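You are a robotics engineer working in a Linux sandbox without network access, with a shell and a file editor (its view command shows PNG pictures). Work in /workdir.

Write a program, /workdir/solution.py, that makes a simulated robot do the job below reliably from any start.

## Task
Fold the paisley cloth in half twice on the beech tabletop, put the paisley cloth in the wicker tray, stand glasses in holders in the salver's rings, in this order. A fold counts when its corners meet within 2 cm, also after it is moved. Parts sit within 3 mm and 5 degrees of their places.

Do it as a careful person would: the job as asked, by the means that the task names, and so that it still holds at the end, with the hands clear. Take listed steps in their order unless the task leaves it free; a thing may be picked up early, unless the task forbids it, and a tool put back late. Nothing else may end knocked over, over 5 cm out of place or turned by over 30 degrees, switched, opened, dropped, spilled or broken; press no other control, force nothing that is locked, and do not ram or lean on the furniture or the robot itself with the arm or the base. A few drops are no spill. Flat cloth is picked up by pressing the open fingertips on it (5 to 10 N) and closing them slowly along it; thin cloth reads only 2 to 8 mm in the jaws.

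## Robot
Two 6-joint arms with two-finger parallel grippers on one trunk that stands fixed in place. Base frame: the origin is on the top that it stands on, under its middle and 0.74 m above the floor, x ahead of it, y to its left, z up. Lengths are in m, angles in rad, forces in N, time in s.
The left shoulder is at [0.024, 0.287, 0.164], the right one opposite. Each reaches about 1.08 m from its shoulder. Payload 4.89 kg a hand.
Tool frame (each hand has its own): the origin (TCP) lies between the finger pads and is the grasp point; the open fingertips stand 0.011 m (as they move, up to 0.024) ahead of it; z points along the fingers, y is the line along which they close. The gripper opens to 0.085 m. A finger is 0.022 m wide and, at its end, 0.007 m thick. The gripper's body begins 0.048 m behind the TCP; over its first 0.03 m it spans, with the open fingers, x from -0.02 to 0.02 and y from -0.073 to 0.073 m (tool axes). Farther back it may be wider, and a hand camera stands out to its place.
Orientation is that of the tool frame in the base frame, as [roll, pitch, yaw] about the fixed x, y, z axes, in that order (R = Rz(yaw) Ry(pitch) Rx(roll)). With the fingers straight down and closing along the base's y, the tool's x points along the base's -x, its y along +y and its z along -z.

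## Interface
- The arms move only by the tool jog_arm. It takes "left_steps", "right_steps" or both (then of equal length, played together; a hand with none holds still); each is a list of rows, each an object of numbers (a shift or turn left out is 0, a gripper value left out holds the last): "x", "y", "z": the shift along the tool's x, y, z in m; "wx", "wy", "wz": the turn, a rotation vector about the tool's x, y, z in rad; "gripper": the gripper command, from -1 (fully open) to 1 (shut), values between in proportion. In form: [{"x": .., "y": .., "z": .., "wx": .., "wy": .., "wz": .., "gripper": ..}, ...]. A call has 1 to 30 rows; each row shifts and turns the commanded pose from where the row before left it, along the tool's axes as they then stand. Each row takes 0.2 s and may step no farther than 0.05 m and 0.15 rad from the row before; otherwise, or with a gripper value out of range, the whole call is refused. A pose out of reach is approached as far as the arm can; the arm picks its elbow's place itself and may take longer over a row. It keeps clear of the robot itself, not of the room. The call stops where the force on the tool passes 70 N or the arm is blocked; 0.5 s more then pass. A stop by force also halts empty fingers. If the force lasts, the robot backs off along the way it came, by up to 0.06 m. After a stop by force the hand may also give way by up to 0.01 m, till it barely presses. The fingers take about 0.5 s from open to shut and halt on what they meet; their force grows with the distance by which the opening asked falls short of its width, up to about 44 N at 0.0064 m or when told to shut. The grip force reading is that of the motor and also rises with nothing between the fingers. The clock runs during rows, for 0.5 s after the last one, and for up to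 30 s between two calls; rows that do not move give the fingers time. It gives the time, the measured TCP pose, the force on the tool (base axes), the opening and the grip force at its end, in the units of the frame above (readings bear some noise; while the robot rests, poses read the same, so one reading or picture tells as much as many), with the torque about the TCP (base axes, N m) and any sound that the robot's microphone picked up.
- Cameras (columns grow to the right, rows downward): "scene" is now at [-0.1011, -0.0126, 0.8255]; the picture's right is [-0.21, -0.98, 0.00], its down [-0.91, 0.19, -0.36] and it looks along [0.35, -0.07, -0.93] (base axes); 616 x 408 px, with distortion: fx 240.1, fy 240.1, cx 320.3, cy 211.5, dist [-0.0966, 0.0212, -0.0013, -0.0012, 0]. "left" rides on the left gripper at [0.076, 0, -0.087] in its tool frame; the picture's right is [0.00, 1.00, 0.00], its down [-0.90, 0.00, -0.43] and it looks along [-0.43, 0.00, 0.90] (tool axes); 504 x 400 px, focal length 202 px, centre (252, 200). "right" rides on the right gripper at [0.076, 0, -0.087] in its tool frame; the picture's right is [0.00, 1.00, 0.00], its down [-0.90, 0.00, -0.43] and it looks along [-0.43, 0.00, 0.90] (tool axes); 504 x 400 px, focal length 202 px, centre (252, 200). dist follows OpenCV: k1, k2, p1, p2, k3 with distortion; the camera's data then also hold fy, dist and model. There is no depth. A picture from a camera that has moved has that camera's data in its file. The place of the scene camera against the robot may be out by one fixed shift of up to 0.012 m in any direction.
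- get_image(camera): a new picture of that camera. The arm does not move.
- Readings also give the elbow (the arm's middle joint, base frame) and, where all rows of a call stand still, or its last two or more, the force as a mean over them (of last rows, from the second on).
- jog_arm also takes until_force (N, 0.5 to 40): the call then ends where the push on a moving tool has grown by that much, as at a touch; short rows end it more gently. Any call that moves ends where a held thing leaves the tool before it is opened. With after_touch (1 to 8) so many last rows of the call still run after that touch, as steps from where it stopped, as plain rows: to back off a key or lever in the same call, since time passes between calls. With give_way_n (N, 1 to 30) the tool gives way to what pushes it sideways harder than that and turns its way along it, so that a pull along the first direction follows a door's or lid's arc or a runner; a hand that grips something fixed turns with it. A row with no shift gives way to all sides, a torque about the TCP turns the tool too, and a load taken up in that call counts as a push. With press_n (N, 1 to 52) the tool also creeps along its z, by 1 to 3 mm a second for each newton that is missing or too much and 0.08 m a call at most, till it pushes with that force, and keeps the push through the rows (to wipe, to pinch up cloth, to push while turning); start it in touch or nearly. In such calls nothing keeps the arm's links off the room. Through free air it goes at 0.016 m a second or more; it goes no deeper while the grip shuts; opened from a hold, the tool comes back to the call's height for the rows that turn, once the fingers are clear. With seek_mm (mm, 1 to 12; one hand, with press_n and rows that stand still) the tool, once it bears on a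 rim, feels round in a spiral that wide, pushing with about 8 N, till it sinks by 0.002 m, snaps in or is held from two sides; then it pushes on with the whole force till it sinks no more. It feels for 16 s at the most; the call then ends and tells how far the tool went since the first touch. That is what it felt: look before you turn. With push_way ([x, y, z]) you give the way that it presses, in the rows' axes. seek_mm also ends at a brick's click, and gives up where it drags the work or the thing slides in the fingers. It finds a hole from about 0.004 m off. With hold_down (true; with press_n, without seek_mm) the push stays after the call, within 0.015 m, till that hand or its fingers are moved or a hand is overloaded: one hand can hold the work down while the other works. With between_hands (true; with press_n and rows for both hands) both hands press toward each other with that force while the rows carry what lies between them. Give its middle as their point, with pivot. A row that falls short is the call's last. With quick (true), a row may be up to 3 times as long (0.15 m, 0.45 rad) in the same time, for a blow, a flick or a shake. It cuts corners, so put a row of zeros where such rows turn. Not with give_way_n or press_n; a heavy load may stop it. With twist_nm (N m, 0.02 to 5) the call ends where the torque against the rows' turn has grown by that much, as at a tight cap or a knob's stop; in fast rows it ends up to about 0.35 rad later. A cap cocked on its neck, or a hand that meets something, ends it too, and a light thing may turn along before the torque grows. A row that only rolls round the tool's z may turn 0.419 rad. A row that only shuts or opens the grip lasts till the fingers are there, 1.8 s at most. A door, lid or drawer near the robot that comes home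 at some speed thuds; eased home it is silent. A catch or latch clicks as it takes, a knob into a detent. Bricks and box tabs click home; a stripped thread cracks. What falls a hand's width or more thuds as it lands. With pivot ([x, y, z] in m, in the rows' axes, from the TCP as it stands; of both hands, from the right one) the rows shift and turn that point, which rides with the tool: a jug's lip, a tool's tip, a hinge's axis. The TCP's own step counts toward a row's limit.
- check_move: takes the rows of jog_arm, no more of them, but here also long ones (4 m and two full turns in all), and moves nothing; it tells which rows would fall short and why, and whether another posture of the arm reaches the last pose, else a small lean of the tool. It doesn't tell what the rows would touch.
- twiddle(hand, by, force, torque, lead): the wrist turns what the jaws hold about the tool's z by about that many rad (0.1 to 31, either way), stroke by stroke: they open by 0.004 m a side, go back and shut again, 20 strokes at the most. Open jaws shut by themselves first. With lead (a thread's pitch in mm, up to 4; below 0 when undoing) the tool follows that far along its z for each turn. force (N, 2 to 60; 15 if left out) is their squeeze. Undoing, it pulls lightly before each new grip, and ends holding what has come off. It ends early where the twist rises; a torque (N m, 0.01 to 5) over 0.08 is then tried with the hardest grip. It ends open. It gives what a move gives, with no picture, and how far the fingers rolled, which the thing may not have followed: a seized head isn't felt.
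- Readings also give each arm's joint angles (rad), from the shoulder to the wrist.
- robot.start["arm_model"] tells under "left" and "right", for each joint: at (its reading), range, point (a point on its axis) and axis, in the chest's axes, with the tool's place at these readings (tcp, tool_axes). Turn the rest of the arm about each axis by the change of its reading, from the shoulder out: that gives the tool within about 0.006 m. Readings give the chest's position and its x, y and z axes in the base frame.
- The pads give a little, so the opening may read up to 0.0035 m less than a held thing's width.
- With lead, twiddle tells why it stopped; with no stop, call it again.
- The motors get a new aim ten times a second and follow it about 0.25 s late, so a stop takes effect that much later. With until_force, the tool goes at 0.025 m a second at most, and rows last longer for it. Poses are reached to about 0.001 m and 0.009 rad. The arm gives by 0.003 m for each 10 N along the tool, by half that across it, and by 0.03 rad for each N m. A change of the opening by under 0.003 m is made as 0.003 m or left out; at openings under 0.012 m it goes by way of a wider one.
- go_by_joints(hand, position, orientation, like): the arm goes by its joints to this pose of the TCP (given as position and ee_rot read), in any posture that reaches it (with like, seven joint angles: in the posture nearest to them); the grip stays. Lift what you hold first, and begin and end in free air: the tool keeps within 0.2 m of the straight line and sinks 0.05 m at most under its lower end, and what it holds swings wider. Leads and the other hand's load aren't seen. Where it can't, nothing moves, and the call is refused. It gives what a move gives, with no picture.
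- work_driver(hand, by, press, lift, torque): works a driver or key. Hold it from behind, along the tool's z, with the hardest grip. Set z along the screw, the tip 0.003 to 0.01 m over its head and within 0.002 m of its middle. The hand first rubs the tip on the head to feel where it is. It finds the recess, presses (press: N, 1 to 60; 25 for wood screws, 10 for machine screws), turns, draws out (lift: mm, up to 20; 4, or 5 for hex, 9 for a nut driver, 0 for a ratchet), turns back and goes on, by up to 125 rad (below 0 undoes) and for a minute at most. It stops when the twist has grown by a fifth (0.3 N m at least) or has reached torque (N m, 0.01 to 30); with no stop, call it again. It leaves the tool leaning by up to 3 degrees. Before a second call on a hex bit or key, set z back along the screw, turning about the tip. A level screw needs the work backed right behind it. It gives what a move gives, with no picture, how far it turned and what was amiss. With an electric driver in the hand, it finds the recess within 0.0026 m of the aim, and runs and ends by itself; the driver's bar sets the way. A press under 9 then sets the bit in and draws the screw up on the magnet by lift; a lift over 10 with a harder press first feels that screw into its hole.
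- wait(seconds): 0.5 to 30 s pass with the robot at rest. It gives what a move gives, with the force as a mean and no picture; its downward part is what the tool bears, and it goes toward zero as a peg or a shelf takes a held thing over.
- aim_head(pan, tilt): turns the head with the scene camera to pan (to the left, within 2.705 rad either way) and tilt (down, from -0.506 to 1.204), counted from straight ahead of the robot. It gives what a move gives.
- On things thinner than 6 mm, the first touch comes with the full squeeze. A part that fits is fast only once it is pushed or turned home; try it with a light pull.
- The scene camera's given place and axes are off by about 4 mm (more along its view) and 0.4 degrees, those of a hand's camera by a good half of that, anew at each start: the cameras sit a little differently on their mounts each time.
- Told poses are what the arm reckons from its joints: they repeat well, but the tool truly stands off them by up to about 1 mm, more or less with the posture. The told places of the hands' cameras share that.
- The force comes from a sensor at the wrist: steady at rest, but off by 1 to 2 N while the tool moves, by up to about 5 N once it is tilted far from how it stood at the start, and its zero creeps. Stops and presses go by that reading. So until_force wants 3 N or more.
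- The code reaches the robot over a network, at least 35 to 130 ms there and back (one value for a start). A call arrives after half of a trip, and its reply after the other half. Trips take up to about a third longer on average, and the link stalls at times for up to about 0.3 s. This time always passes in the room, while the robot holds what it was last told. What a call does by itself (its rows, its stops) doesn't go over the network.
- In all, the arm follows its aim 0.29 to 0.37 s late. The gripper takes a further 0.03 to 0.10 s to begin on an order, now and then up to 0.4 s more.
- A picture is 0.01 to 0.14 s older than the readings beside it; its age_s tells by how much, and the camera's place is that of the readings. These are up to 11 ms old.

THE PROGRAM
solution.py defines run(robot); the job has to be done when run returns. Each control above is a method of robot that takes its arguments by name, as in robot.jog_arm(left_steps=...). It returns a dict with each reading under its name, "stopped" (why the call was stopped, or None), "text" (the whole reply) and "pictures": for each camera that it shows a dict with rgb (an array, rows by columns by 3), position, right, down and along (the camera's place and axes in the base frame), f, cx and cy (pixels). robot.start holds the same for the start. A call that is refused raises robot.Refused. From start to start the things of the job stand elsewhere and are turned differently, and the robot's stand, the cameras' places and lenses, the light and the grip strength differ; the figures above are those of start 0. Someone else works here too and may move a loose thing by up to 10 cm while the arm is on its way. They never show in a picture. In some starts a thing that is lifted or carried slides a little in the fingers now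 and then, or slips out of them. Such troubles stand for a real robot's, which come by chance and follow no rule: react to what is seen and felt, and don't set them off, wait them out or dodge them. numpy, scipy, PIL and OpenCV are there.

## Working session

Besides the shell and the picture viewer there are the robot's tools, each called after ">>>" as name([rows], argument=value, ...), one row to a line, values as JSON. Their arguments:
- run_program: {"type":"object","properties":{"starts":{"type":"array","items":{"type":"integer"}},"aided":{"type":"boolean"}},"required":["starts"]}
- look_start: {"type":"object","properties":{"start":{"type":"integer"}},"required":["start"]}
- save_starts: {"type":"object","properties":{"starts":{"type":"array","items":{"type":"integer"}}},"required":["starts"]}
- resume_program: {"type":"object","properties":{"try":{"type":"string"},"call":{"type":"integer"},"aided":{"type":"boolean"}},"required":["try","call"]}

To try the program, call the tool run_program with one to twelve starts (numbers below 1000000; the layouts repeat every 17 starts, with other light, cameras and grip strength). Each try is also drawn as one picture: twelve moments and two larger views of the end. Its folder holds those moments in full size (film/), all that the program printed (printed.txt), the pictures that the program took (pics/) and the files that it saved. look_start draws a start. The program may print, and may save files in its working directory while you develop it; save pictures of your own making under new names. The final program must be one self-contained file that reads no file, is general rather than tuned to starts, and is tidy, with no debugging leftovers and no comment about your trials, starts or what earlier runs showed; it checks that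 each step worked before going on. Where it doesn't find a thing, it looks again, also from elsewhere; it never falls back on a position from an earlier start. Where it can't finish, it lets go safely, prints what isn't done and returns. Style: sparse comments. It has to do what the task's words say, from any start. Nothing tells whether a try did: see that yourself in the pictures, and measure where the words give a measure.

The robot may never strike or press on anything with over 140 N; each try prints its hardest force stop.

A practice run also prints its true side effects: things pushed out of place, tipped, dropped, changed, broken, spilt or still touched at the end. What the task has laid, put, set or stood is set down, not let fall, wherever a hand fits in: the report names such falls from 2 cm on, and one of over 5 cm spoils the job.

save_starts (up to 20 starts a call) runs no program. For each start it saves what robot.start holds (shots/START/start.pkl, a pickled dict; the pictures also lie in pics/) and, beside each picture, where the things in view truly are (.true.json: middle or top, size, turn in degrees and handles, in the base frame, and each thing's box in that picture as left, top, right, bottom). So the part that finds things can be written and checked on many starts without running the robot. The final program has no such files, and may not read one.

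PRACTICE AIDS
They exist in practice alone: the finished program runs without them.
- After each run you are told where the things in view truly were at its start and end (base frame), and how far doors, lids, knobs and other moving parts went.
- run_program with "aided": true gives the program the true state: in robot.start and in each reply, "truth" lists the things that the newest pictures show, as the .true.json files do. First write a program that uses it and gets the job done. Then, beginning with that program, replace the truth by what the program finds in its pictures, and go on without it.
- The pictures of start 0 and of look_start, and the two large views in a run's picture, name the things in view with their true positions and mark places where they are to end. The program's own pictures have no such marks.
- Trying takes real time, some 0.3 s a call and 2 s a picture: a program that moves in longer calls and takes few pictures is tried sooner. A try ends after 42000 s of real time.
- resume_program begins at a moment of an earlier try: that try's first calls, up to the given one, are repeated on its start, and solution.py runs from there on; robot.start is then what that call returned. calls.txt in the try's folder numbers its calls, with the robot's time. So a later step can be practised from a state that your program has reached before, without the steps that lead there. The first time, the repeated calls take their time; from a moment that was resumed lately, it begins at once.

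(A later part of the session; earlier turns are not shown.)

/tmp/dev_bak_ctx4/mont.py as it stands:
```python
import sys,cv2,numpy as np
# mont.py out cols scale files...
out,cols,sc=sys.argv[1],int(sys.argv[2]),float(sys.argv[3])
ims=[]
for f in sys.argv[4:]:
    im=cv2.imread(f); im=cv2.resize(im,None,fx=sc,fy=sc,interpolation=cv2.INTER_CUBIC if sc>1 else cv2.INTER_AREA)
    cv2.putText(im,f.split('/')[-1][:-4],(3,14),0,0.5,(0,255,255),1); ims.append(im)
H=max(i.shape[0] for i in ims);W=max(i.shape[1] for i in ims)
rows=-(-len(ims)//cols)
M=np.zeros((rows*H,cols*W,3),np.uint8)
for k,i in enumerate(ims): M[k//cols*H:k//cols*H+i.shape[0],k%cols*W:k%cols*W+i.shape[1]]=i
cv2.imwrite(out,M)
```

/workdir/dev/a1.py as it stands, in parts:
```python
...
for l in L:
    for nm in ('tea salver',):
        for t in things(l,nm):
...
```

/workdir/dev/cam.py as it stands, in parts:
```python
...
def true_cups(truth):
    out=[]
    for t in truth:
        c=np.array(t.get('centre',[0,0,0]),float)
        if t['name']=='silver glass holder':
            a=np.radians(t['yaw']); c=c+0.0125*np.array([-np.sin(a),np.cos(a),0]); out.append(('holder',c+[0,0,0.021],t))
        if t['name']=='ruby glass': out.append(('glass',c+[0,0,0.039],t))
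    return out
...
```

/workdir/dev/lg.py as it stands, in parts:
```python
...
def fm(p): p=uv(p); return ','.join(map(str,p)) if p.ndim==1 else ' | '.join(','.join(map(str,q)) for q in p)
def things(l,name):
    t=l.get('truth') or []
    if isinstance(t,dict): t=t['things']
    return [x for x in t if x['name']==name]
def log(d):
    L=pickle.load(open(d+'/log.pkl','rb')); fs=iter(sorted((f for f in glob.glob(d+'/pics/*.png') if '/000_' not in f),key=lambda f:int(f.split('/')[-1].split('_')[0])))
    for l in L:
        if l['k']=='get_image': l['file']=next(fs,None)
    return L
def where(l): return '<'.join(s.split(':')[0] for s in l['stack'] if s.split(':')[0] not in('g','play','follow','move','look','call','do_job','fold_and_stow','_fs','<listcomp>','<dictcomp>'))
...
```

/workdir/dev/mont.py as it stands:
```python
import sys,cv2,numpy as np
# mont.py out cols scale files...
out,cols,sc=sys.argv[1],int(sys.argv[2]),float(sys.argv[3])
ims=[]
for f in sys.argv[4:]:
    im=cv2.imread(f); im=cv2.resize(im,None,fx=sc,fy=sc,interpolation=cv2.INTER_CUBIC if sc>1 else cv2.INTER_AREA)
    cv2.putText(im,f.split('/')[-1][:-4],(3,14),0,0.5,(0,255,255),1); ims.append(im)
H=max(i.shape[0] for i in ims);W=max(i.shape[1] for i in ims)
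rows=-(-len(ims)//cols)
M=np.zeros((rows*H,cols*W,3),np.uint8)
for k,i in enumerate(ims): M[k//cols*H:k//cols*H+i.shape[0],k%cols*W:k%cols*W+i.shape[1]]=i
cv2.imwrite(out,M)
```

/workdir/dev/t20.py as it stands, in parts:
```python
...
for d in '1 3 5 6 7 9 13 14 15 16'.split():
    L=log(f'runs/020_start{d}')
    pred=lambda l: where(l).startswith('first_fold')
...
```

```bash
cd /workdir/dev; cat > a8.py <<'E'
from lg import *
from scipy.spatial.transform import Rotation as R
# fold 1 in the frame of the cloth as pinched: movement of far corners, tips, forces
for d in sys.argv[2:]:
    L=log(f'runs/{sys.argv[1]}_start{d}'); st={}; print('==',d); A=None
    for l in L:
        st.update(l)
        if 'n' in l and l['k']=='jog_arm':
            w=where(l); t=things(l,'paisley cloth')
            if t and any(k in w for k in ('unroll','carry<first','grip<pinch<pinch')):
                c=np.array(t[0]['own_corners'])
                if A is None: u=(c[1]-c[2]); u[2]=0; v=-u/np.linalg.norm(u); u=np.cross(v,Z); A=np.c_[u,v,Z]; o={'right':c[1]*[1,1,0],'left':c[2]*[1,1,0]}
                tip={h:np.array(st[h+'_position'])+.0245*R.from_euler('xyz',st[h+'_ee_rot']).as_matrix()[:,2] for h in o}
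                f=lambda p:(','.join('%d'%x for x in np.round(1000*p@A))).ljust(12)
                F=lambda h:(','.join('%.1f'%x for x in np.array(st[h+'_force'])@A)).ljust(15)
                print('  ',l['n'],w.split('<')[0][:5].ljust(5),'R far',f(c[1]-o['right'])[:9],'c',f(c[0]-o['right']),'tip',f(tip['right']-o['right']),F('right'),'| L far',f(c[2]-o['left'])[:9],'c',f(c[3]-o['left']),'tip',f(tip['left']-o['left']),F('left'))
E
python3 a8.py 020 1 15 3 13
```

```text
== 1
   112 grip  R far 0,0,1     c -266,-1,1    tip -263,20,1    -3.0,1.2,14.3   | L far 0,0,1     c -261,-11,1   tip -261,-25,1   -0.6,-1.0,1.5  
   113 carry R far 0,0,1     c -120,-4,93   tip -118,17,93   -0.3,-0.2,0.5   | L far 1,-1,1    c -115,-14,95  tip -114,-28,95  -0.9,-0.7,0.2  
   116 carry R far 7,7,1     c -36,4,12     tip -35,25,12    -0.5,-0.1,1.0   | L far -1,1,1    c -35,-6,13    tip -35,-20,13   -0.0,-0.8,2.4  
   119 carry R far 16,13,1   c -29,10,12    tip -28,31,13    -0.4,0.1,1.2    | L far -6,3,1    c -37,-1,12    tip -37,-15,11   0.2,-1.4,1.9   
   120 unrol R far 16,13,1   c -47,11,11    tip -45,32,11    0.2,0.1,0.3     | L far -24,6,1   c -54,0,12     tip -54,-14,12   0.6,-0.8,1.8   
   121 unrol R far 16,13,1   c -47,10,7     tip -46,32,8     -0.1,0.1,0.7    | L far -28,8,1   c -55,-2,8     tip -55,-15,7    0.3,-0.5,2.0   
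   122 bear  R far 16,13,1   c -47,11,3     tip -45,32,3     -0.4,0.2,3.1    | L far -29,10,1  c -54,-1,7     tip -54,-14,5    -0.2,-1.1,1.2  
   123 bear  R far 16,13,1   c -47,11,3     tip -45,32,3     -0.4,0.3,3.5    | L far -29,10,1  c -54,-1,6     tip -54,-14,4    -0.2,-0.9,2.7  
   124 unrol R far 15,14,1   c -45,11,3     tip -22,31,4     -0.4,0.1,1.0    | L far -27,8,1   c -53,-1,4     tip -30,-15,3    -1.1,-0.3,1.4  
   125 lift_ R far 15,14,1   c -55,14,3     tip -22,31,74    -0.3,-0.4,0.0   | L far -27,8,1   c -74,0,7      tip -30,-14,73   -0.5,-0.7,0.0  
== 15
   70 grip  R far 0,0,1     c -263,-2,1    tip -262,20,1    -0.1,0.1,8.5    | L far 0,0,1     c -262,-9,1    tip -261,-26,1   -0.9,4.8,21.1  
   71 carry R far -1,1,1    c -118,-1,95   tip -117,20,94   -0.7,0.3,-0.4   | L far 1,0,1     c -116,-9,97   tip -116,-26,96  -0.6,-0.0,0.8  
   74 carry R far -1,1,2    c -34,5,16     tip -33,26,15    0.3,-0.8,5.8    | L far 2,1,1     c -34,-2,13    tip -33,-19,12   -0.8,0.2,2.0   
   77 carry R far -1,1,2    c -36,6,15     tip -36,27,14    -1.2,-0.1,9.7   | L far 3,0,1     c -33,-1,13    tip -33,-18,12   -0.5,-0.2,1.7  
   78 unrol R far -1,1,2    c -34,8,14     tip -34,29,13    -0.2,4.6,21.4   | L far 1,1,1     c -33,-1,8     tip -33,-18,7    -0.3,-0.4,2.2  
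   79 bear  R far -15,-5,1  c -38,7,4      tip -37,28,3     -0.0,0.6,3.5    | L far 3,-8,1    c -33,-1,7     tip -33,-18,6    0.3,0.2,1.2    
   80 bear  R far -15,-5,1  c -38,7,4      tip -37,28,3     -0.7,0.7,4.7    | L far 2,-7,1    c -33,-1,6     tip -32,-18,4    0.2,-0.3,2.6   
   81 bear  R far -15,-5,1  c -37,6,4      tip -37,28,3     -1.0,0.7,4.8    | L far 2,-7,1    c -33,-1,6     tip -32,-18,4    0.7,0.2,3.3    
   82 unrol R far -15,-5,2  c -4,8,17      tip -13,28,3     -1.4,-0.4,2.9   | L far 4,-9,1    c 5,-2,13      tip -7,-18,3     0.4,-0.5,2.6   
   83 lift_ R far -15,-4,1  c -3,8,15      tip -14,28,70    -0.4,-0.3,-0.6  | L far 4,-9,1    c 4,-3,11      tip -8,-18,73    -0.3,-0.7,1.0  
== 3
   70 grip  R far 0,0,1     c -262,-3,1    tip -261,18,1    -3.2,0.2,16.1   | L far 0,0,1     c -261,-8,1    tip -260,-29,1   0.9,0.3,2.0    
   71 carry R far 0,0,1     c -118,-3,93   tip -117,17,93   -0.2,0.3,-0.7   | L far 1,0,1     c -115,-8,96   tip -114,-28,96  -0.4,-0.5,0.9  
   74 carry R far -11,1,1   c -36,3,12     tip -36,24,11    0.2,-0.3,-0.4   | L far 5,1,1     c -36,-1,13    tip -35,-22,12   0.0,-0.1,1.0   
   77 carry R far -19,2,1   c -46,6,13     tip -45,27,13    0.6,-0.7,-0.4   | L far 11,0,1    c -30,0,13     tip -29,-21,12   0.1,0.6,1.4    
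   78 unrol R far -23,2,1   c -46,6,7      tip -45,27,6     0.4,0.0,0.4     | L far 10,1,1    c -30,0,8      tip -29,-20,7    0.4,0.5,1.6    
   79 bear  R far -23,2,1   c -45,6,4      tip -44,27,3     0.1,-0.3,4.6    | L far 10,1,1    c -30,0,7      tip -29,-20,5    0.7,0.2,1.6    
   80 bear  R far -23,2,1   c -45,6,4      tip -44,27,3     -0.2,-0.4,4.6   | L far 10,1,1    c -29,0,6      tip -29,-20,4    1.0,0.4,3.5    
   81 unrol R far -23,2,1   c -10,5,11     tip -21,27,2     -1.5,-1.3,2.9   | L far 11,-1,1   c 6,-2,14      tip -5,-21,3     -0.3,0.3,2.0   
   82 lift_ R far -23,2,1   c -10,5,11     tip -21,27,72    0.2,0.1,-1.1    | L far 11,-1,1   c 7,-3,15      tip -6,-21,73    0.2,0.5,0.2    
== 13
   69 grip  R far 0,0,1     c -263,-1,1    tip -262,20,1    -1.0,0.3,10.8   | L far 0,0,1     c -260,-11,1   tip -260,-28,1   -0.6,4.4,24.7  
   70 carry R far -1,0,1    c -117,-1,93   tip -116,21,93   -0.4,-0.2,0.0   | L far 3,0,1     c -115,-9,96   tip -115,-27,96  -0.4,-0.8,0.5  
   73 carry R far -10,2,1   c -38,4,12     tip -37,25,12    -0.1,-0.5,0.4   | L far 4,0,1     c -32,-5,13    tip -31,-23,12   -0.8,-0.1,0.6  
   76 carry R far -13,3,1   c -44,5,13     tip -44,26,13    -0.0,-0.4,0.1   | L far 4,0,1     c -31,-5,13    tip -31,-23,12   -0.9,-0.8,1.1  
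   77 unrol R far -13,3,1   c -44,5,7      tip -43,26,7     0.0,-0.5,0.1    | L far 2,1,1     c -31,-5,9     tip -30,-22,7    -0.5,-0.3,1.2  
   78 bear  R far -13,3,1   c -44,5,4      tip -43,26,4     0.3,-0.2,4.1    | L far 1,1,1     c -31,-5,7     tip -30,-22,5    0.1,-0.6,1.3   
   79 bear  R far -13,3,1   c -44,5,4      tip -43,26,4     0.2,-0.9,3.9    | L far 1,1,1     c -30,-4,6     tip -30,-22,4    0.3,-0.0,3.4   
   80 unrol R far -12,3,1   c -7,2,6       tip -19,26,3     -1.2,-0.4,2.9   | L far 2,-1,1    c 6,-6,14      tip -6,-23,3     -1.0,0.2,0.7   
   81 lift_ R far -12,3,1   c -6,3,5       tip -19,26,72    -0.4,-0.2,-0.1  | L far 2,-1,1    c 6,-6,12      tip -7,-22,73    -0.3,-0.5,-0.2 
```

```bash
cd /workdir/dev; cat a5.py; python3 a5.py runs/020_start2 | head -70 | cut -c1-260
```

```text
from lg import *
L=log(sys.argv[1]); st={}; n=0; ch=0
for l in L:
    n=l.get('n',n); st.update(l)
    if l['k']=='check_move': ch+=1
    if l['k']=='trouble': print(n,'   TROUBLE',l['name'],l['text'][:90], 'at',fm(st['left_position']))
    elif l['k']=='ret':
        if l['name']=='survey': print(n,'t',st['time'],'survey',fm(l['out'][0]),[c['kind'][0]+fm(c['top'])+'/%.2f/%.0f'%(c['score'],np.degrees(np.arccos(c['axis'][2]))) for c in l['out'][1]])
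        elif l['name']=='plan_grasp':
            o=l['out']; print(n,'  plan',ch,'checks',o and [(fm(p['tcp']),round(np.degrees(np.arctan2(p['axes'][1,0],p['axes'][0,0]))),round(np.degrees(np.arccos(-p['axes'][2,2])))) for p in o]); ch=0
        elif l['name'] in('look_again','fit_held'): print(n,'   ',l['name'],fm(l['out']['top']),round(l['out']['score'],2))
99 t 97.0 survey -62,-359,0 ['g-50,-119,85/1.16/0', 'g25,-119,86/1.15/0', 'g-125,-118,83/1.14/1', 'h25,-199,48/0.87/0', 'h-50,-198,47/0.83/0', 'h-123,-199,52/0.81/0']
108 t 132.3 survey -62,-359,0 ['g25,-119,86/1.13/0', 'g-49,-119,85/1.13/0', 'g-125,-118,83/1.11/0', 'h25,-198,47/0.85/0', 'h-50,-198,47/0.81/0', 'h-123,-199,52/0.78/0']
111   plan 68 checks [('27,-201,42', 0, 22), ('-134,-360,40', 25, 22)]
128     look_again 25,-198,45 0.85
130     look_again 25,-198,45 0.85
134     fit_held -140,-358,63 0.83
143 t 176.9 survey -61,-359,0 ['g25,-119,86/1.14/0', 'g-49,-119,85/1.14/0', 'g-125,-119,83/1.12/1', 'h-134,-357,48/0.90/0', 'h-50,-199,48/0.83/0', 'h-124,-199,51/0.79/0']
146   plan 17 checks [('-49,-200,44', 0, 12), ('-60,-361,40', 0, 12)]
152     look_again -50,-199,46 0.83
154     look_again -50,-199,46 0.83
158     fit_held -61,-360,65 1.04
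167 t 217.5 survey -61,-359,0 ['g-49,-119,85/1.16/0', 'g25,-119,85/1.15/0', 'g-125,-118,83/1.09/0', 'h-134,-358,46/0.86/0', 'h-60,-359,47/0.84/0', 'h-123,-199,51/0.79/0']
170   plan 6 checks [('-122,-200,47', 0, 12), ('15,-361,40', 0, 12)]
176     look_again -124,-199,48 0.79
178     look_again -125,-199,46 0.79
182     fit_held 14,-360,64 1.04
191 t 259.3 survey -60,-359,0 ['g-49,-119,84/1.18/0', 'g25,-119,85/1.15/0', 'g-125,-118,83/1.12/0', 'h14,-360,43/0.87/0', 'h-133,-358,45/0.85/0', 'h-60,-360,44/0.81/0']
194   plan 6 checks [('28,-120,80', 30, 22), ('-131,-359,84', 30, 22)]
204     look_again -135,-360,43 0.85
207     look_again 26,-119,84 1.15
209     look_again 26,-118,83 1.15
213     fit_held -135,-361,136 0.96
231 t 323.8 survey -61,-358,0 ['g-50,-119,84/1.18/0', 'g-125,-118,83/1.12/0', 'h14,-360,43/0.86/0', 'h-60,-359,46/0.85/0', 'g-138,-363,83/0.65/10']
353   plan 140 checks None
589   plan 236 checks None
813   plan 224 checks None
813    TROUBLE transfer no way was found to move the glass at -116,-376,134
857 t 459.6 survey -60,-359,0 ['g-49,-119,84/1.23/0', 'g-125,-119,83/1.10/0', 'g-135,-360,88/0.93/5', 'h14,-360,44/0.90/0', 'h-60,-359,46/0.81/0']
860   plan 37 checks [('-48,-120,80', 0, 12), ('-59,-360,84', 0, 12)]
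863     look_again -61,-360,43 0.81
866     look_again -49,-119,84 1.23
868     look_again -49,-119,84 1.23
872     fit_held -60,-361,134 1.05
923 t 532.0 survey -61,-358,0 ['g-125,-118,83/1.10/0', 'g-60,-360,89/1.05/1', 'h14,-359,45/0.92/0', 'g-135,-359,89/0.84/0']
926   plan 40 checks [('-124,-120,79', 0, 12), ('15,-360,84', 0, 12)]
929     look_again 14,-360,42 0.92
932     look_again -125,-118,83 1.1
934     look_again -125,-118,83 1.1
937    TROUBLE transfer a move was stopped: stopped in row 6 (left hand): the held thing left the tool; the comman at -102,-180,131
993 t 616.3 survey -60,-358,0 ['g-60,-360,89/1.00/0', 'g-247,-114,22/0.92/86', 'g-135,-360,89/0.84/0', 'h14,-360,44/0.84/0']
1028   plan 74 checks None
1086   plan 58 checks None
1147   plan 61 checks None
1147    TROUBLE transfer no way was found to move the glass at -240,-111,153
1181 t 687.7 survey -60,-359,0 ['g-60,-360,89/1.02/0', 'h14,-360,43/0.92/0', 'g-247,-114,23/0.90/86', 'g-136,-360,88/0.76/0']
1301   plan 140 checks None
1335   plan 34 checks None
1399   plan 64 checks None
1399    TROUBLE transfer no way was found to move the glass at -146,-334,153
1452 t 781.5 survey -60,-358,0 ['g-60,-360,89/1.03/0', 'h14,-360,42/0.92/0', 'g-247,-114,23/0.91/86', 'g-136,-361,86/0.84/7']
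1572   plan 156 checks None
1671   plan 99 checks None
1791   plan 120 checks None
1791    TROUBLE transfer no way was found to move the glass at -113,-361,161
1837 t 897.0 survey -62,-361,0 ['g-60,-360,89/1.06/0', 'g-247,-114,23/0.91/86', 'h14,-360,43/0.88/0', 'g-136,-360,87/0.85/7']
1957   plan 144 checks None
2025   plan 68 checks None
2093   plan 68 checks None
2093    TROUBLE transfer no way was found to move the glass at -90,-363,153
2152 t 1006.5 survey -61,-360,0 ['g-60,-360,88/1.05/0', 'h14,-360,42/0.92/0', 'g-247,-114,23/0.91/86', 'g-136,-360,87/0.84/6']
2272   plan 158 checks None
2340   plan 68 checks None
2408   plan 68 checks None
2408    TROUBLE transfer no way was found to move the glass at -113,-361,161
2471 t 1103.5 survey -61,-358,0 ['g-60,-360,89/1.02/0', 'h14,-360,43/0.89/0', 'g-247,-114,23/0.88/86', 'g-135,-359,89/0.87/0']
2541   plan 115 checks None
2578   plan 37 checks None
2646   plan 68 checks None
2646    TROUBLE transfer no way was found to move the glass at -107,-298,203
2680 t 1176.4 survey -61,-359,0 ['g-247,-114,23/0.91/86', 'h14,-360,42/0.89/0', 'g-135,-360,88/0.82/3', 'g-60,-363,81/0.72/11']
```

```bash
cd /workdir/dev; python3 - <<'E'
from lg import *
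L=log('runs/020_start2'); st={}
for l in L:
    st.update(l)
    if 'n' in l and l['k']!='check_move' and (926<l['n']<945 or 208<l['n']<222 or 868<l['n']<880):
        g=[fm(t['centre'])+'/%s'%t['tilt'] for t in things(l,'ruby glass')]
        print(l['n'],st['time'],where(l)[:26].ljust(26),fm(st['left_position']),np.round(st['left_ee_rot'],2),'w',round(1000*st['left_grip_width'],1),st['left_finger_force'],st['left_force'],g,(l.get('file') or '')[-13:],(l.get('stopped') or '')[:40], l.get('sound',''))
print([l['text'] for l in L if l.get('n')==937][0][:1500])
E
python3 a5.py runs/020_start4 | head -50 | cut -c1-260
```

```text
209 278.9 take<transfer<persist      29,-120,123 [-3.14  0.38  0.53] w 64.4 0.0 [0.0, 0.4, 0.8] ['-124,-120,47/0', '-49,-120,47/0', '25,-120,47/0'] /237_left.png  
210 282.2 take<transfer<persist      29,-119,79 [-3.14  0.38  0.53] w 64.4 0.2 [-0.1, 0.1, 0.8] ['-124,-120,47/0', '-49,-120,47/0', '25,-120,47/0']   
211 284.4 grip<take<transfer<persist 29,-119,79 [3.14 0.39 0.52] w 46.4 41.1 [-0.3, -0.2, 1.2] ['-124,-120,47/0', '-49,-120,47/0', '25,-120,47/1']   
212 288.2 transfer<persist           -132,-361,130 [-3.14  0.38  0.52] w 46.4 40.3 [-0.1, 0.4, 0.0] ['-124,-120,47/0', '-49,-120,47/0', '-135,-361,99/1']   
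213 288.2 lower_into<transfer<persis -132,-361,130 [-3.14  0.38  0.52] w 46.4 40.3 [-0.1, 0.4, 0.0] ['-124,-120,47/0', '-49,-120,47/0', '-135,-361,99/1'] /242_left.png  
214 289.6 sink<lower_into<transfer<p -131,-360,130 [3.14 0.39 0.52] w 46.4 40.9 [-0.5, 0.4, 0.1] ['-124,-120,47/0', '-49,-120,47/0', '-134,-361,99/1']   
215 293.1 sink<lower_into<transfer<p -132,-361,83 [3.14 0.39 0.52] w 46.4 40.3 [0.1, 0.3, 1.7] ['-124,-120,47/0', '-49,-120,47/0', '-135,-361,51/1']  stopped in row 14 (left hand): the force 
216 295.5 transfer<persist           -131,-361,153 [3.14 0.39 0.52] w 61.9 0.0 [0.0, 0.6, 0.2] ['-124,-120,47/0', '-49,-120,47/0', '-135,-361,51/0']   
218 299.9 look_down<two_views<survey -57,-269,212 [-3.14  0.    2.24] w 84.8 0.0 [-0.2, -0.3, 0.5] ['-124,-120,47/0', '-49,-120,47/0', '-135,-361,51/0']   
219 299.9 look_down<two_views<survey -57,-269,212 [-3.14  0.    2.24] w 84.8 0.0 [-0.2, -0.3, 0.5] ['-124,-120,47/0', '-49,-120,47/0', '-135,-361,51/0'] /249_left.png  
221 304.0 look_down<two_views<survey -85,-237,244 [3.14 0.   0.74] w 84.8 0.1 [0.3, -0.4, 0.2] ['-124,-120,47/0', '-49,-120,47/0', '-135,-361,51/0']   
869 474.8 take<transfer<persist      -48,-120,80 [ 3.14  0.21 -0.01] w 64.1 0.1 [0.3, 0.2, 1.0] ['-124,-120,47/0', '-49,-120,47/0', '-135,-361,51/0']   
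870 476.6 grip<take<transfer<persist -48,-120,80 [ 3.14  0.21 -0.01] w 45.5 41.0 [0.5, 0.0, 1.2] ['-124,-120,47/0', '-49,-119,47/1', '-135,-361,51/0']   
871 480.3 transfer<persist           -59,-363,129 [-3.14  0.21  0.  ] w 45.5 40.4 [0.3, 0.5, -0.2] ['-124,-120,47/0', '-61,-362,97/0', '-135,-361,51/0']   
872 480.3 lower_into<transfer<persis -59,-363,129 [-3.14  0.21  0.  ] w 45.5 40.4 [0.3, 0.5, -0.2] ['-124,-120,47/0', '-61,-362,97/0', '-135,-361,51/0'] /910_left.png  
873 481.8 sink<lower_into<transfer<p -59,-361,130 [3.13 0.21 0.  ] w 45.5 40.6 [0.5, 0.4, 0.0] ['-124,-120,47/0', '-61,-361,98/1', '-135,-361,51/0']   
874 485.3 sink<lower_into<transfer<p -59,-361,83 [3.13 0.21 0.  ] w 45.5 40.7 [0.5, 0.1, 1.3] ['-124,-120,47/0', '-61,-361,51/1', '-135,-361,51/0']  stopped in row 14 (left hand): the force 
875 487.9 transfer<persist           -59,-361,153 [3.13 0.21 0.  ] w 62.5 0.1 [0.5, 0.1, 0.5] ['-124,-120,47/0', '-61,-361,51/0', '-135,-361,51/0']   
877 492.9 look_down<two_views<survey -67,-275,214 [ 3.14 -0.01  2.23] w 85.1 0.0 [0.2, -0.2, 0.4] ['-124,-120,47/0', '-61,-361,51/0', '-135,-361,51/0']   
878 492.9 look_down<two_views<survey -67,-275,214 [ 3.14 -0.01  2.23] w 85.1 0.0 [0.2, -0.2, 0.4] ['-124,-120,47/0', '-61,-361,51/0', '-135,-361,51/0'] /916_left.png  
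928 539.0 look_down<check_seat<trans -26,-319,143 [3.14 0.   0.  ] w 85.1 0.0 [-0.2, -0.4, 0.5] ['-124,-120,47/0', '-61,-361,51/0', '-135,-361,51/0']   
929 539.0 look_down<check_seat<trans -26,-319,143 [3.14 0.   0.  ] w 85.1 0.0 [-0.2, -0.4, 0.5] ['-124,-120,47/0', '-61,-361,51/0', '-135,-361,51/0'] /969_left.png  
930 541.8 travel<take<transfer<persi -124,-119,169 [-3.14  0.21  0.  ] w 64.4 0.0 [0.6, -0.2, 0.6] ['-124,-120,47/0', '-61,-361,51/0', '-135,-361,51/0']   
931 542.8 take<transfer<persist      -123,-120,169 [-3.14  0.22 -0.01] w 64.4 0.1 [0.3, 0.3, 0.6] ['-124,-120,47/0', '-61,-361,51/0', '-135,-361,51/0']   
932 542.8 take<transfer<persist      -123,-120,169 [-3.14  0.22 -0.01] w 64.4 0.1 [0.3, 0.3, 0.6] ['-124,-120,47/0', '-61,-361,51/0', '-135,-361,51/0'] /972_left.png  
933 544.8 take<transfer<persist      -124,-121,123 [-3.14  0.21  0.  ] w 64.4 0.1 [0.2, 0.3, 0.8] ['-124,-120,47/0', '-61,-361,51/0', '-135,-361,51/0']   
934 544.8 take<transfer<persist      -124,-121,123 [-3.14  0.21  0.  ] w 64.4 0.1 [0.2, 0.3, 0.8] ['-124,-120,47/0', '-61,-361,51/0', '-135,-361,51/0'] /974_left.png  
935 548.2 take<transfer<persist      -124,-119,79 [3.13 0.21 0.  ] w 64.4 0.0 [0.3, 0.3, 0.9] ['-124,-120,47/0', '-61,-361,51/0', '-135,-361,51/0']   
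936 550.0 grip<take<transfer<persist -124,-119,79 [3.14 0.21 0.  ] w 45.5 41.0 [0.3, 0.4, 0.9] ['-125,-120,47/1', '-61,-361,51/0', '-135,-361,51/0']   
937 551.6 transfer<persist           -102,-180,131 [3.14 0.21 0.  ] w 0.0 32.7 [-0.5, 0.2, 0.9] ['-206,-117,22/87', '-61,-361,51/0', '-135,-361,51/0']  stopped in row 6 (left hand): the held t 
938 553.2 grip<let_go<persist        -102,-180,132 [3.14 0.21 0.  ] w 16.0 0.0 [0.0, 0.1, 0.6] ['-211,-122,21/87', '-61,-361,51/0', '-135,-361,51/0']   
939 554.2 let_go<persist             -102,-180,150 [3.14 0.21 0.  ] w 16.0 0.0 [0.4, 0.4, 0.3] ['-211,-122,21/87', '-61,-361,51/0', '-135,-361,51/0']   
941 559.3 look_down<two_views<survey -65,-273,212 [ 3.14 -0.    2.24] w 85.1 0.1 [-0.1, -0.2, 0.2] ['-211,-122,21/87', '-61,-361,51/0', '-135,-361,51/0']   
942 559.3 look_down<two_views<survey -65,-273,212 [ 3.14 -0.    2.24] w 85.1 0.1 [-0.1, -0.2, 0.2] ['-211,-122,21/87', '-61,-361,51/0', '-135,-361,51/0'] /983_left.png  
944 563.4 look_down<two_views<survey -91,-240,243 [3.14 0.   0.74] w 85.1 0.1 [-0.2, -0.3, 0.4] ['-211,-122,21/87', '-61,-361,51/0', '-135,-361,51/0']   
time: 551.6
left_position: [0.055, -0.1996, 0.1314]
left_ee_rot: [3.136, 0.213, 0.0]
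left_force: [-0.5, 0.2, 0.9]
left_torque: [-0.02, -0.09, 0.01]
left_grip_width: 0.0
left_finger_force: 32.7
left_joint angles: [1.278, 0.386, 0.0, 1.676, 2.004, 1.365, -1.869]
left_elbow: [0.0988, 0.2648, 0.5579]
right_position: [-0.2279, -0.637, 0.2981]
right_ee_rot: [-3.141, 0.003, 0.644]
right_force: [0.8, 0.1, -0.6]
right_torque: [0.03, 0.1, -0.01]
right_grip_width: 0.0851
right_finger_force: 0.1
right_joint angles: [-2.878, -0.38, 0.0, 1.998, 1.621, 1.569, -0.38]
right_elbow: [0.2141, -0.3847, 0.559]
left joints allow a turn about the tool's z of: [1.047, -4.887]
chest position: [0.0001, -0.0, 0.164]
chest axes: [[1.0, 0.0, 0.0], [0.0, 1.0, 0.0], [0.0, 0.0, 1.0]]
head pan, tilt: [-0.295, 1.185]
stopped in row 6 (left hand): the held thing left the tool; the commanded pose is now the measured one
45 t 78.2 survey -62,-371,0 ['g26,-121,85/1.41/0', 'g-49,-122,87/1.39/0', 'g-124,-122,85/1.36/0', 'h26,-201,47/0.93/0', 'h-124,-202,47/0.84/0', 'h-49,-201,45/0.79/0']
54 t 110.0 survey -62,-371,0 ['g-49,-122,86/1.40/1', 'g26,-122,87/1.35/0', 'g-124,-122,85/1.33/0', 'h26,-201,48/0.95/0', 'h-49,-201,44/0.85/0', 'h-123,-202,47/0.82/0']
57   plan 18 checks [('28,-204,43', -5, 22), ('-134,-369,40', 20, 22)]
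80     look_again 27,-201,46 0.95
82     look_again 27,-201,47 0.95
86     fit_held -143,-365,62 0.79
193 t 235.8 survey -62,-370,0 ['g-49,-121,86/1.40/0', 'g26,-122,88/1.38/0', 'g-124,-122,86/1.30/1', 'h-46,-202,49/1.07/0', 'h-123,-202,48/0.85/0', 'h4,-330,27/0.59/82']
196   plan 101 checks [('-44,-204,44', -5, 22), ('-134,-367,40', 25, 22)]
218     look_again -49,-202,46 1.07
220     look_again -49,-202,46 1.07
224     fit_held -147,-364,66 0.64
233 t 275.6 survey -84,-407,0 ['g-49,-122,87/1.45/0', 'g26,-122,87/1.38/0', 'g-124,-122,86/1.31/0', 'h-141,-375,41/0.96/0', 'h-155,-431,44/0.93/0', 'h-123,-202,48/0.85/0']
236   plan 22 checks [('-122,-203,44', 0, 12), ('-82,-408,40', 15, 12)]
242     look_again -125,-202,45 0.85
244     look_again -125,-202,46 0.85
248     fit_held -87,-408,63 0.8
257 t 315.9 survey -84,-407,0 ['g-124,-121,86/1.31/0', 'g-49,-122,87/1.23/0', 'g26,-121,87/1.00/0', 'h-154,-430,46/0.94/0', 'h-141,-374,42/0.94/0', 'h-83,-409,46/0.84/0']
475   plan 221 checks None
475    TROUBLE transfer no way was found to move the holder at -95,-276,243
483 t 355.1 survey -84,-407,0 ['g-124,-121,85/1.34/0', 'g-48,-122,88/1.21/0', 'g27,-121,86/1.04/1', 'h-141,-375,41/1.01/0', 'h-155,-431,45/0.90/0', 'h-83,-409,45/0.79/0']
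701   plan 220 checks None
701    TROUBLE transfer no way was found to move the holder at -95,-275,243
709 t 394.6 survey -84,-407,0 ['g-124,-122,87/1.36/0', 'g-49,-121,86/1.27/0', 'g26,-122,87/1.04/0', 'h-141,-375,42/0.98/0', 'h-155,-431,43/0.92/0', 'h-83,-408,47/0.82/0']
712   plan 5 checks [('28,-124,82', -5, 22), ('-153,-434,84', -5, 22)]
732     look_again -156,-431,43 0.92
736     look_again 26,-121,86 1.04
738     look_again 26,-122,87 1.04
742     fit_held -155,-431,135 0.99
751 t 452.5 survey -85,-408,0 ['g-124,-121,85/1.32/0', 'g-49,-121,86/1.20/0', 'h-141,-375,41/0.92/0', 'g-156,-432,86/0.89/3', 'h-84,-410,44/0.84/0']
927   plan 195 checks None
927    TROUBLE transfer no way was found to move the holder at -95,-276,243
935 t 486.9 survey -84,-408,0 ['g-124,-122,87/1.27/0', 'g-49,-122,87/1.11/0', 'h-141,-374,42/1.05/0', 'h-84,-409,45/0.88/0', 'g-156,-432,86/0.77/0']
1110   plan 177 checks None
1110    TROUBLE transfer no way was found to move the holder at -134,-275,243
1118 t 523.1 survey -84,-409,0 ['g-124,-122,87/1.32/0', 'g-49,-122,87/1.12/0', 'h-141,-374,44/1.03/0', 'h-84,-409,45/0.86/0', 'g-154,-431,88/0.74/0']
1121   plan 5 checks [('-47,-123,83', 15, 12), ('-82,-410,84', 15, 12)]
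1124     look_again -84,-411,41 0.86
1127     look_again -49,-122,87 1.12
1129     look_again -49,-122,86 1.12
1133     fit_held -85,-411,135 1.11
1142 t 564.2 survey -84,-409,0 ['g-124,-121,86/1.29/0', 'h-140,-374,43/1.04/0', 'g-84,-413,86/0.80/0', 'g-155,-431,88/0.75/0']
1237   plan 98 checks None
1237    TROUBLE transfer no way was found to move the holder at -134,-275,243
1282 t 619.4 survey -85,-408,0 ['g-124,-123,88/1.23/0', 'h-141,-374,44/1.02/0', 'g-85,-411,90/1.00/0', 'g-156,-431,89/0.97/0']
1367   plan 120 checks None
1367    TROUBLE transfer no way was found to move the holder at -163,-391,151
1375 t 642.2 survey -85,-408,0 ['g-124,-121,86/1.26/0', 'h-141,-374,44/1.03/0', 'g-84,-413,86/0.84/0', 'g-156,-434,84/0.74/4']
1498   plan 125 checks None
1498    TROUBLE transfer no way was found to move the holder at -157,-276,243
1506 t 674.4 survey -85,-408,0 ['g-124,-122,86/1.19/0', 'h-141,-374,43/1.04/0', 'g-84,-413,86/0.92/3', 'g-155,-431,88/0.73/0']
```

```bash
cd /workdir/dev; python3 - <<'E'
from lg import *
L=log('runs/020_start4'); st={}
for l in L:
    st.update(l)
    if 'n' in l and l['k']!='check_move' and (81<l['n']<104 or 219<l['n']<232):
        g=[fm(t['centre'])+'/%s/%d'%(t['tilt'],t['yaw']) for t in things(l,'silver glass holder')+things(l,'tea salver')]
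        print(l['n'],st['time'],where(l)[:16].ljust(16),fm(st['left_position']),np.round(st['left_ee_rot'],2),'w',round(1000*st['left_grip_width'],1),st['left_force'],g,(l.get('file') or '')[-13:],(l.get('stopped') or '')[:40])
import collections,re
for d in (2,4):
    L=log(f'runs/020_start{d}')
    C=collections.Counter(re.sub(r'[-\d.]+(, [-\d.]+)*','#',l['text'])[:200] for l in L if l['k']=='check_move')
    for t,n in C.most_common(7): print(d,n,t)
E
```

```text
82 128.9 take<transfer<pe 29,-204,87 [-3.14  0.38 -0.08] w 64.5 [-0.4, -0.6, 0.1] ['-125,-213,29/0/45', '-50,-213,29/0/45', '25,-213,29/0/45', '-64,-371,6/0/43'] /097_left.png 
83 132.0 take<transfer<pe 28,-204,41 [ 3.14  0.38 -0.09] w 64.5 [0.2, -0.3, 0.1] ['-125,-213,29/0/45', '-50,-213,29/0/45', '25,-213,29/0/45', '-64,-371,6/0/43']  
84 133.7 grip<take<transf 28,-204,41 [ 3.14  0.38 -0.09] w 46.4 [-0.2, -0.5, 0.2] ['-125,-213,29/0/45', '-50,-213,29/0/45', '25,-212,29/0/45', '-64,-371,6/0/43']  
85 137.7 transfer<persist -135,-369,61 [-3.14  0.38  0.35] w 46.4 [0.0, -0.4, -0.2] ['-125,-213,29/0/45', '-50,-213,29/0/45', '-134,-378,48/0/70', '-64,-371,6/0/43']  
86 137.7 lower_into<trans -135,-369,61 [-3.14  0.38  0.35] w 46.4 [0.0, -0.4, -0.2] ['-125,-213,29/0/45', '-50,-213,29/0/45', '-134,-378,48/0/70', '-64,-371,6/0/43'] /102_left.png 
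87 139.0 sink<lower_into< -128,-372,63 [-3.14  0.35  0.35] w 46.4 [-0.4, -0.3, -0.4] ['-125,-213,29/0/45', '-50,-213,29/0/45', '-127,-381,50/2/70', '-64,-371,6/0/43']  
88 141.0 sink<lower_into< -129,-373,44 [3.14 0.34 0.35] w 46.0 [-0.3, -0.9, 1.1] ['-125,-213,29/0/45', '-50,-213,29/0/45', '-127,-382,32/3/70', '-64,-371,6/0/43']  stopped in row 7 (left hand): the force 
89 143.5 transfer<persist -129,-372,114 [3.14 0.34 0.35] w 62.5 [-0.3, -0.1, -0.1] ['-125,-213,29/0/45', '-50,-213,29/0/45', '-131,-380,30/11/70', '-64,-371,6/0/43']  
91 147.7 look_down<two_vi -58,-276,213 [-3.14  0.    2.25] w 85.1 [-0.1, -0.6, 0.0] ['-125,-213,29/0/45', '-50,-213,29/0/45', '-131,-380,30/11/70', '-64,-371,6/0/43']  
92 147.7 look_down<two_vi -58,-276,213 [-3.14  0.    2.25] w 85.1 [-0.1, -0.6, 0.0] ['-125,-213,29/0/45', '-50,-213,29/0/45', '-131,-380,30/11/70', '-64,-371,6/0/43'] /109_left.png 
94 151.7 look_down<two_vi -86,-243,243 [-3.14  0.    0.75] w 85.1 [0.0, -0.2, 0.1] ['-125,-213,29/0/45', '-50,-213,29/0/45', '-131,-380,30/11/70', '-64,-371,6/0/43']  
95 151.7 look_down<two_vi -86,-243,243 [-3.14  0.    0.75] w 85.1 [0.0, -0.2, 0.1] ['-125,-213,29/0/45', '-50,-213,29/0/45', '-131,-380,30/11/70', '-64,-371,6/0/43'] /113_left.png 
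102 165.7 look_down<two_vi -111,-396,124 [ 3.14  0.   -3.12] w 85.1 [-0.2, -0.1, 0.4] ['-125,-213,29/0/45', '-50,-213,29/0/45', '-131,-380,30/11/70', '-64,-371,6/0/43']  
103 165.7 look_down<two_vi -111,-396,124 [ 3.14  0.   -3.12] w 85.1 [-0.2, -0.1, 0.4] ['-125,-213,29/0/45', '-50,-213,29/0/45', '-131,-380,30/11/70', '-64,-371,6/0/43'] /122_left.png 
220 252.8 take<transfer<pe -48,-204,86 [-3.14  0.38 -0.09] w 64.5 [0.2, -0.3, 0.2] ['-125,-213,29/0/45', '-50,-213,29/0/45', '-131,-380,30/11/70', '-64,-371,6/0/43'] /245_left.png 
221 256.1 take<transfer<pe -47,-204,41 [-3.14  0.38 -0.08] w 64.5 [0.2, -0.1, -0.1] ['-125,-213,29/0/45', '-50,-213,29/0/45', '-131,-380,30/11/70', '-64,-371,6/0/43']  
222 257.9 grip<take<transf -47,-205,41 [-3.14  0.39 -0.08] w 46.0 [0.5, 0.1, 0.3] ['-125,-213,29/0/45', '-50,-213,29/0/45', '-131,-380,30/11/70', '-64,-371,6/0/43']  
223 261.5 transfer<persist -134,-368,62 [3.13 0.38 0.44] w 46.0 [-0.2, 1.3, 1.6] ['-125,-213,29/0/45', '-134,-377,51/1/73', '-148,-423,30/26/88', '-79,-395,6/0/54']  
224 261.5 lower_into<trans -134,-368,62 [3.13 0.38 0.44] w 46.0 [-0.2, 1.3, 1.6] ['-125,-213,29/0/45', '-134,-377,51/1/73', '-148,-423,30/26/88', '-79,-395,6/0/54'] /250_left.png 
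225 262.8 sink<lower_into< -135,-369,59 [-3.14  0.39  0.44] w 46.0 [-1.0, 1.8, 2.6] ['-125,-213,29/0/45', '-134,-378,47/0/73', '-148,-426,29/18/92', '-82,-397,6/0/55']  
226 264.9 sink<lower_into< -135,-369,36 [-3.14  0.39  0.44] w 46.0 [-0.4, -0.2, 1.9] ['-125,-213,29/0/45', '-134,-378,25/0/73', '-147,-430,25/0/100', '-84,-404,6/0/59']  stopped in row 7 (left hand): the force 
227 267.4 transfer<persist -134,-369,106 [-3.14  0.39  0.44] w 62.0 [0.0, -0.2, 0.5] ['-125,-213,29/0/45', '-136,-384,25/0/75', '-148,-438,25/0/100', '-86,-408,6/0/62']  
229 271.7 look_down<two_vi -58,-274,214 [-3.14  0.    2.24] w 85.1 [0.0, 0.0, 0.4] ['-125,-213,29/0/45', '-136,-384,25/0/75', '-148,-438,25/0/100', '-86,-408,6/0/62']  
230 271.7 look_down<two_vi -58,-274,214 [-3.14  0.    2.24] w 85.1 [0.0, 0.0, 0.4] ['-125,-213,29/0/45', '-136,-384,25/0/75', '-148,-438,25/0/100', '-86,-408,6/0/62'] /257_left.png 
2 1525 left hand would fall short: row # (row #: the arm would meet the other arm; short by # m and # rad; no clear posture reaches the last pose from here; it does with the tool turned by [#] rad about the 
2 1308 every row is in reach
2 1219 left hand would fall short: row # (row #: the arm would meet the robot's body; short by # m and # rad; no clear posture reaches the last pose from here; it does with the tool turned by [#] rad about t
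2 469 left hand would fall short: row # (row #: the arm would meet the other arm; short by # m and # rad; another posture of the arm reaches the last pose)
2 434 left hand would fall short: row # (row #: the arm would meet the other arm; short by # m and # rad; no clear posture reaches the last pose from here)
2 107 left hand would fall short: row # (row #: the arm would meet the robot's body; short by # m and # rad; another posture of the arm reaches the last pose)
2 67 left hand would fall short: row # (row #: the arm would meet the robot's body; short by # m and # rad; no clear posture reaches the last pose from here)
4 1384 left hand would fall short: row # (row #: the arm would meet the other arm; short by # m and # rad; no clear posture reaches the last pose from here)
4 1023 every row is in reach
4 91 left hand would fall short: row # (row #: the arm would meet the other arm; short by # m and # rad; no clear posture reaches the last pose from here; it does with the tool turned by [#] rad about the 
4 63 left hand would fall short: row # (row #: the arm would meet the other arm; short by # m and # rad; another posture of the arm reaches the last pose)
4 23 left hand would fall short: row # (row #: joint # at its end (# is at the shoulder); short by # m and # rad; no clear posture reaches the last pose from here; it does with the tool turned by [#] rad a
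4 6 left hand would fall short: row # (row #: the arm would meet the robot's body; short by # m and # rad; no clear posture reaches the last pose from here)
```

```bash
cd /workdir; ls runs/020_start4/pics/ | grep png | sed -n 22,50p | tr '\n' ' '; python3 dev/mont.py /tmp/m.png 3 1 runs/020_start4/pics/102_left.png runs/020_start4/pics/109_left.png runs/020_start4/pics/113_left.png runs/020_start4/pics/122_left.png runs/020_start4/pics/241_left.png runs/020_start4/pics/250_left.png
```

```text
091_left.png 095_left.png 097_left.png 102_left.png 109_left.png 113_left.png 1153_left.png 1156_left.png 1163_left.png 1166_left.png 1168_left.png 1172_left.png 1179_left.png 1182_left.png 122_left.png 1282_left.png 1286_left.png 1312_left.png 1323_left.png 1414_left.png 1417_left.png 149_left.png 152_left.png 1546_left.png 1549_left.png 159_left.png 1653_left.png 1656_left.png 167_left.png [ WARN:0@0.054] global loadsave.cpp:275 findDecoder imread_('runs/020_start4/pics/241_left.png'): can't open/read file: check file path/integrity
Traceback (most recent call last):
  File "/workdir/dev/mont.py", line 6, in <module>
    im=cv2.imread(f); im=cv2.resize(im,None,fx=sc,fy=sc,interpolation=cv2.INTER_CUBIC if sc>1 else cv2.INTER_AREA)
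                         ~~~~~~~~~~^^^^^^^^^^^^^^^^^^^^^^^^^^^^^^^^^^^^^^^^^^^^^^^^^^^^^^^^^^^^^^^^^^^^^^^^^^^^^^^
cv2.error: OpenCV(4.12.0) /io/opencv/modules/imgproc/src/resize.cpp:4208: error: (-215:Assertion failed) !ssize.empty() in function 'resize'
```

```bash
cd /workdir; P=runs/020_start4/pics; python3 dev/mont.py /tmp/m.png 3 1 $P/102_left.png $P/109_left.png $P/113_left.png $P/122_left.png $P/149_left.png $P/250_left.png; cd dev; python3 a2.py runs/020_start4 90 200 left "tea salver" | cut -c1-200 | head -70
```

```text
91 147.7 look_down<two_views -64,-371,6/43/0 w 85.1 85.1 -58,-276,213  
92 147.7 look_down<two_views  w 85.1 85.1 -58,-276,213 109_left.png 
94 151.7 look_down<two_views  w 85.1 85.1 -86,-243,243  
95 151.7 look_down<two_views  w 85.1 85.1 -86,-243,243 113_left.png 
102 165.7 look_down<two_views  w 85.1 85.1 -111,-396,124  
103 165.7 look_down<two_views  w 85.1 85.1 -111,-396,124 122_left.png 
128 172.5 look_down<two_views  w 85.1 85.1 -108,-298,200  
129 172.5 look_down<two_views  w 85.1 85.1 -108,-298,200 149_left.png 
131 179.7 look_down<two_views  w 85.1 85.1 -62,-401,213  
132 179.7 look_down<two_views  w 85.1 85.1 -62,-401,213 152_left.png 
137 184.0 look_down<two_views  w 85.1 85.1 -64,-327,242  
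138 184.0 look_down<two_views  w 85.1 85.1 -64,-327,242 159_left.png 
145 192.6 look_down<two_views  w 85.1 85.1 -114,-393,122  
146 192.6 look_down<two_views  w 85.1 85.1 -114,-393,122 167_left.png 
180 199.5 look_down<two_views  w 85.1 85.1 -110,-305,203  
181 199.5 look_down<two_views  w 85.1 85.1 -110,-305,203 203_left.png 
183 206.8 look_down<two_views  w 85.1 85.1 172,-276,212  
184 206.8 look_down<two_views  w 85.1 85.1 172,-276,212 207_left.png 
186 210.7 look_down<two_views  w 85.1 85.1 135,-253,243  
187 210.7 look_down<two_views  w 85.1 85.1 135,-253,243 210_left.png 
189 231.8 look_down<two_views  w 85.1 85.1 44,-410,123  
190 231.8 look_down<two_views  w 85.1 85.1 44,-410,123 214_left.png 
192 235.8 look_down<two_views  w 85.1 85.1 11,-385,153  
193 235.8 look_down<two_views  w 85.1 85.1 11,-385,153 217_left.png 
   survey -62,-370,0 ['g-49,-121,86/1.40/0', 'g26,-122,88/1.38/0', 'g-124,-122,86/1.30/1', 'h-46,-202,49/1.07/0', 'h-123,-202,48/0.85/0', 'h4,-330,27/0.59/82']
```

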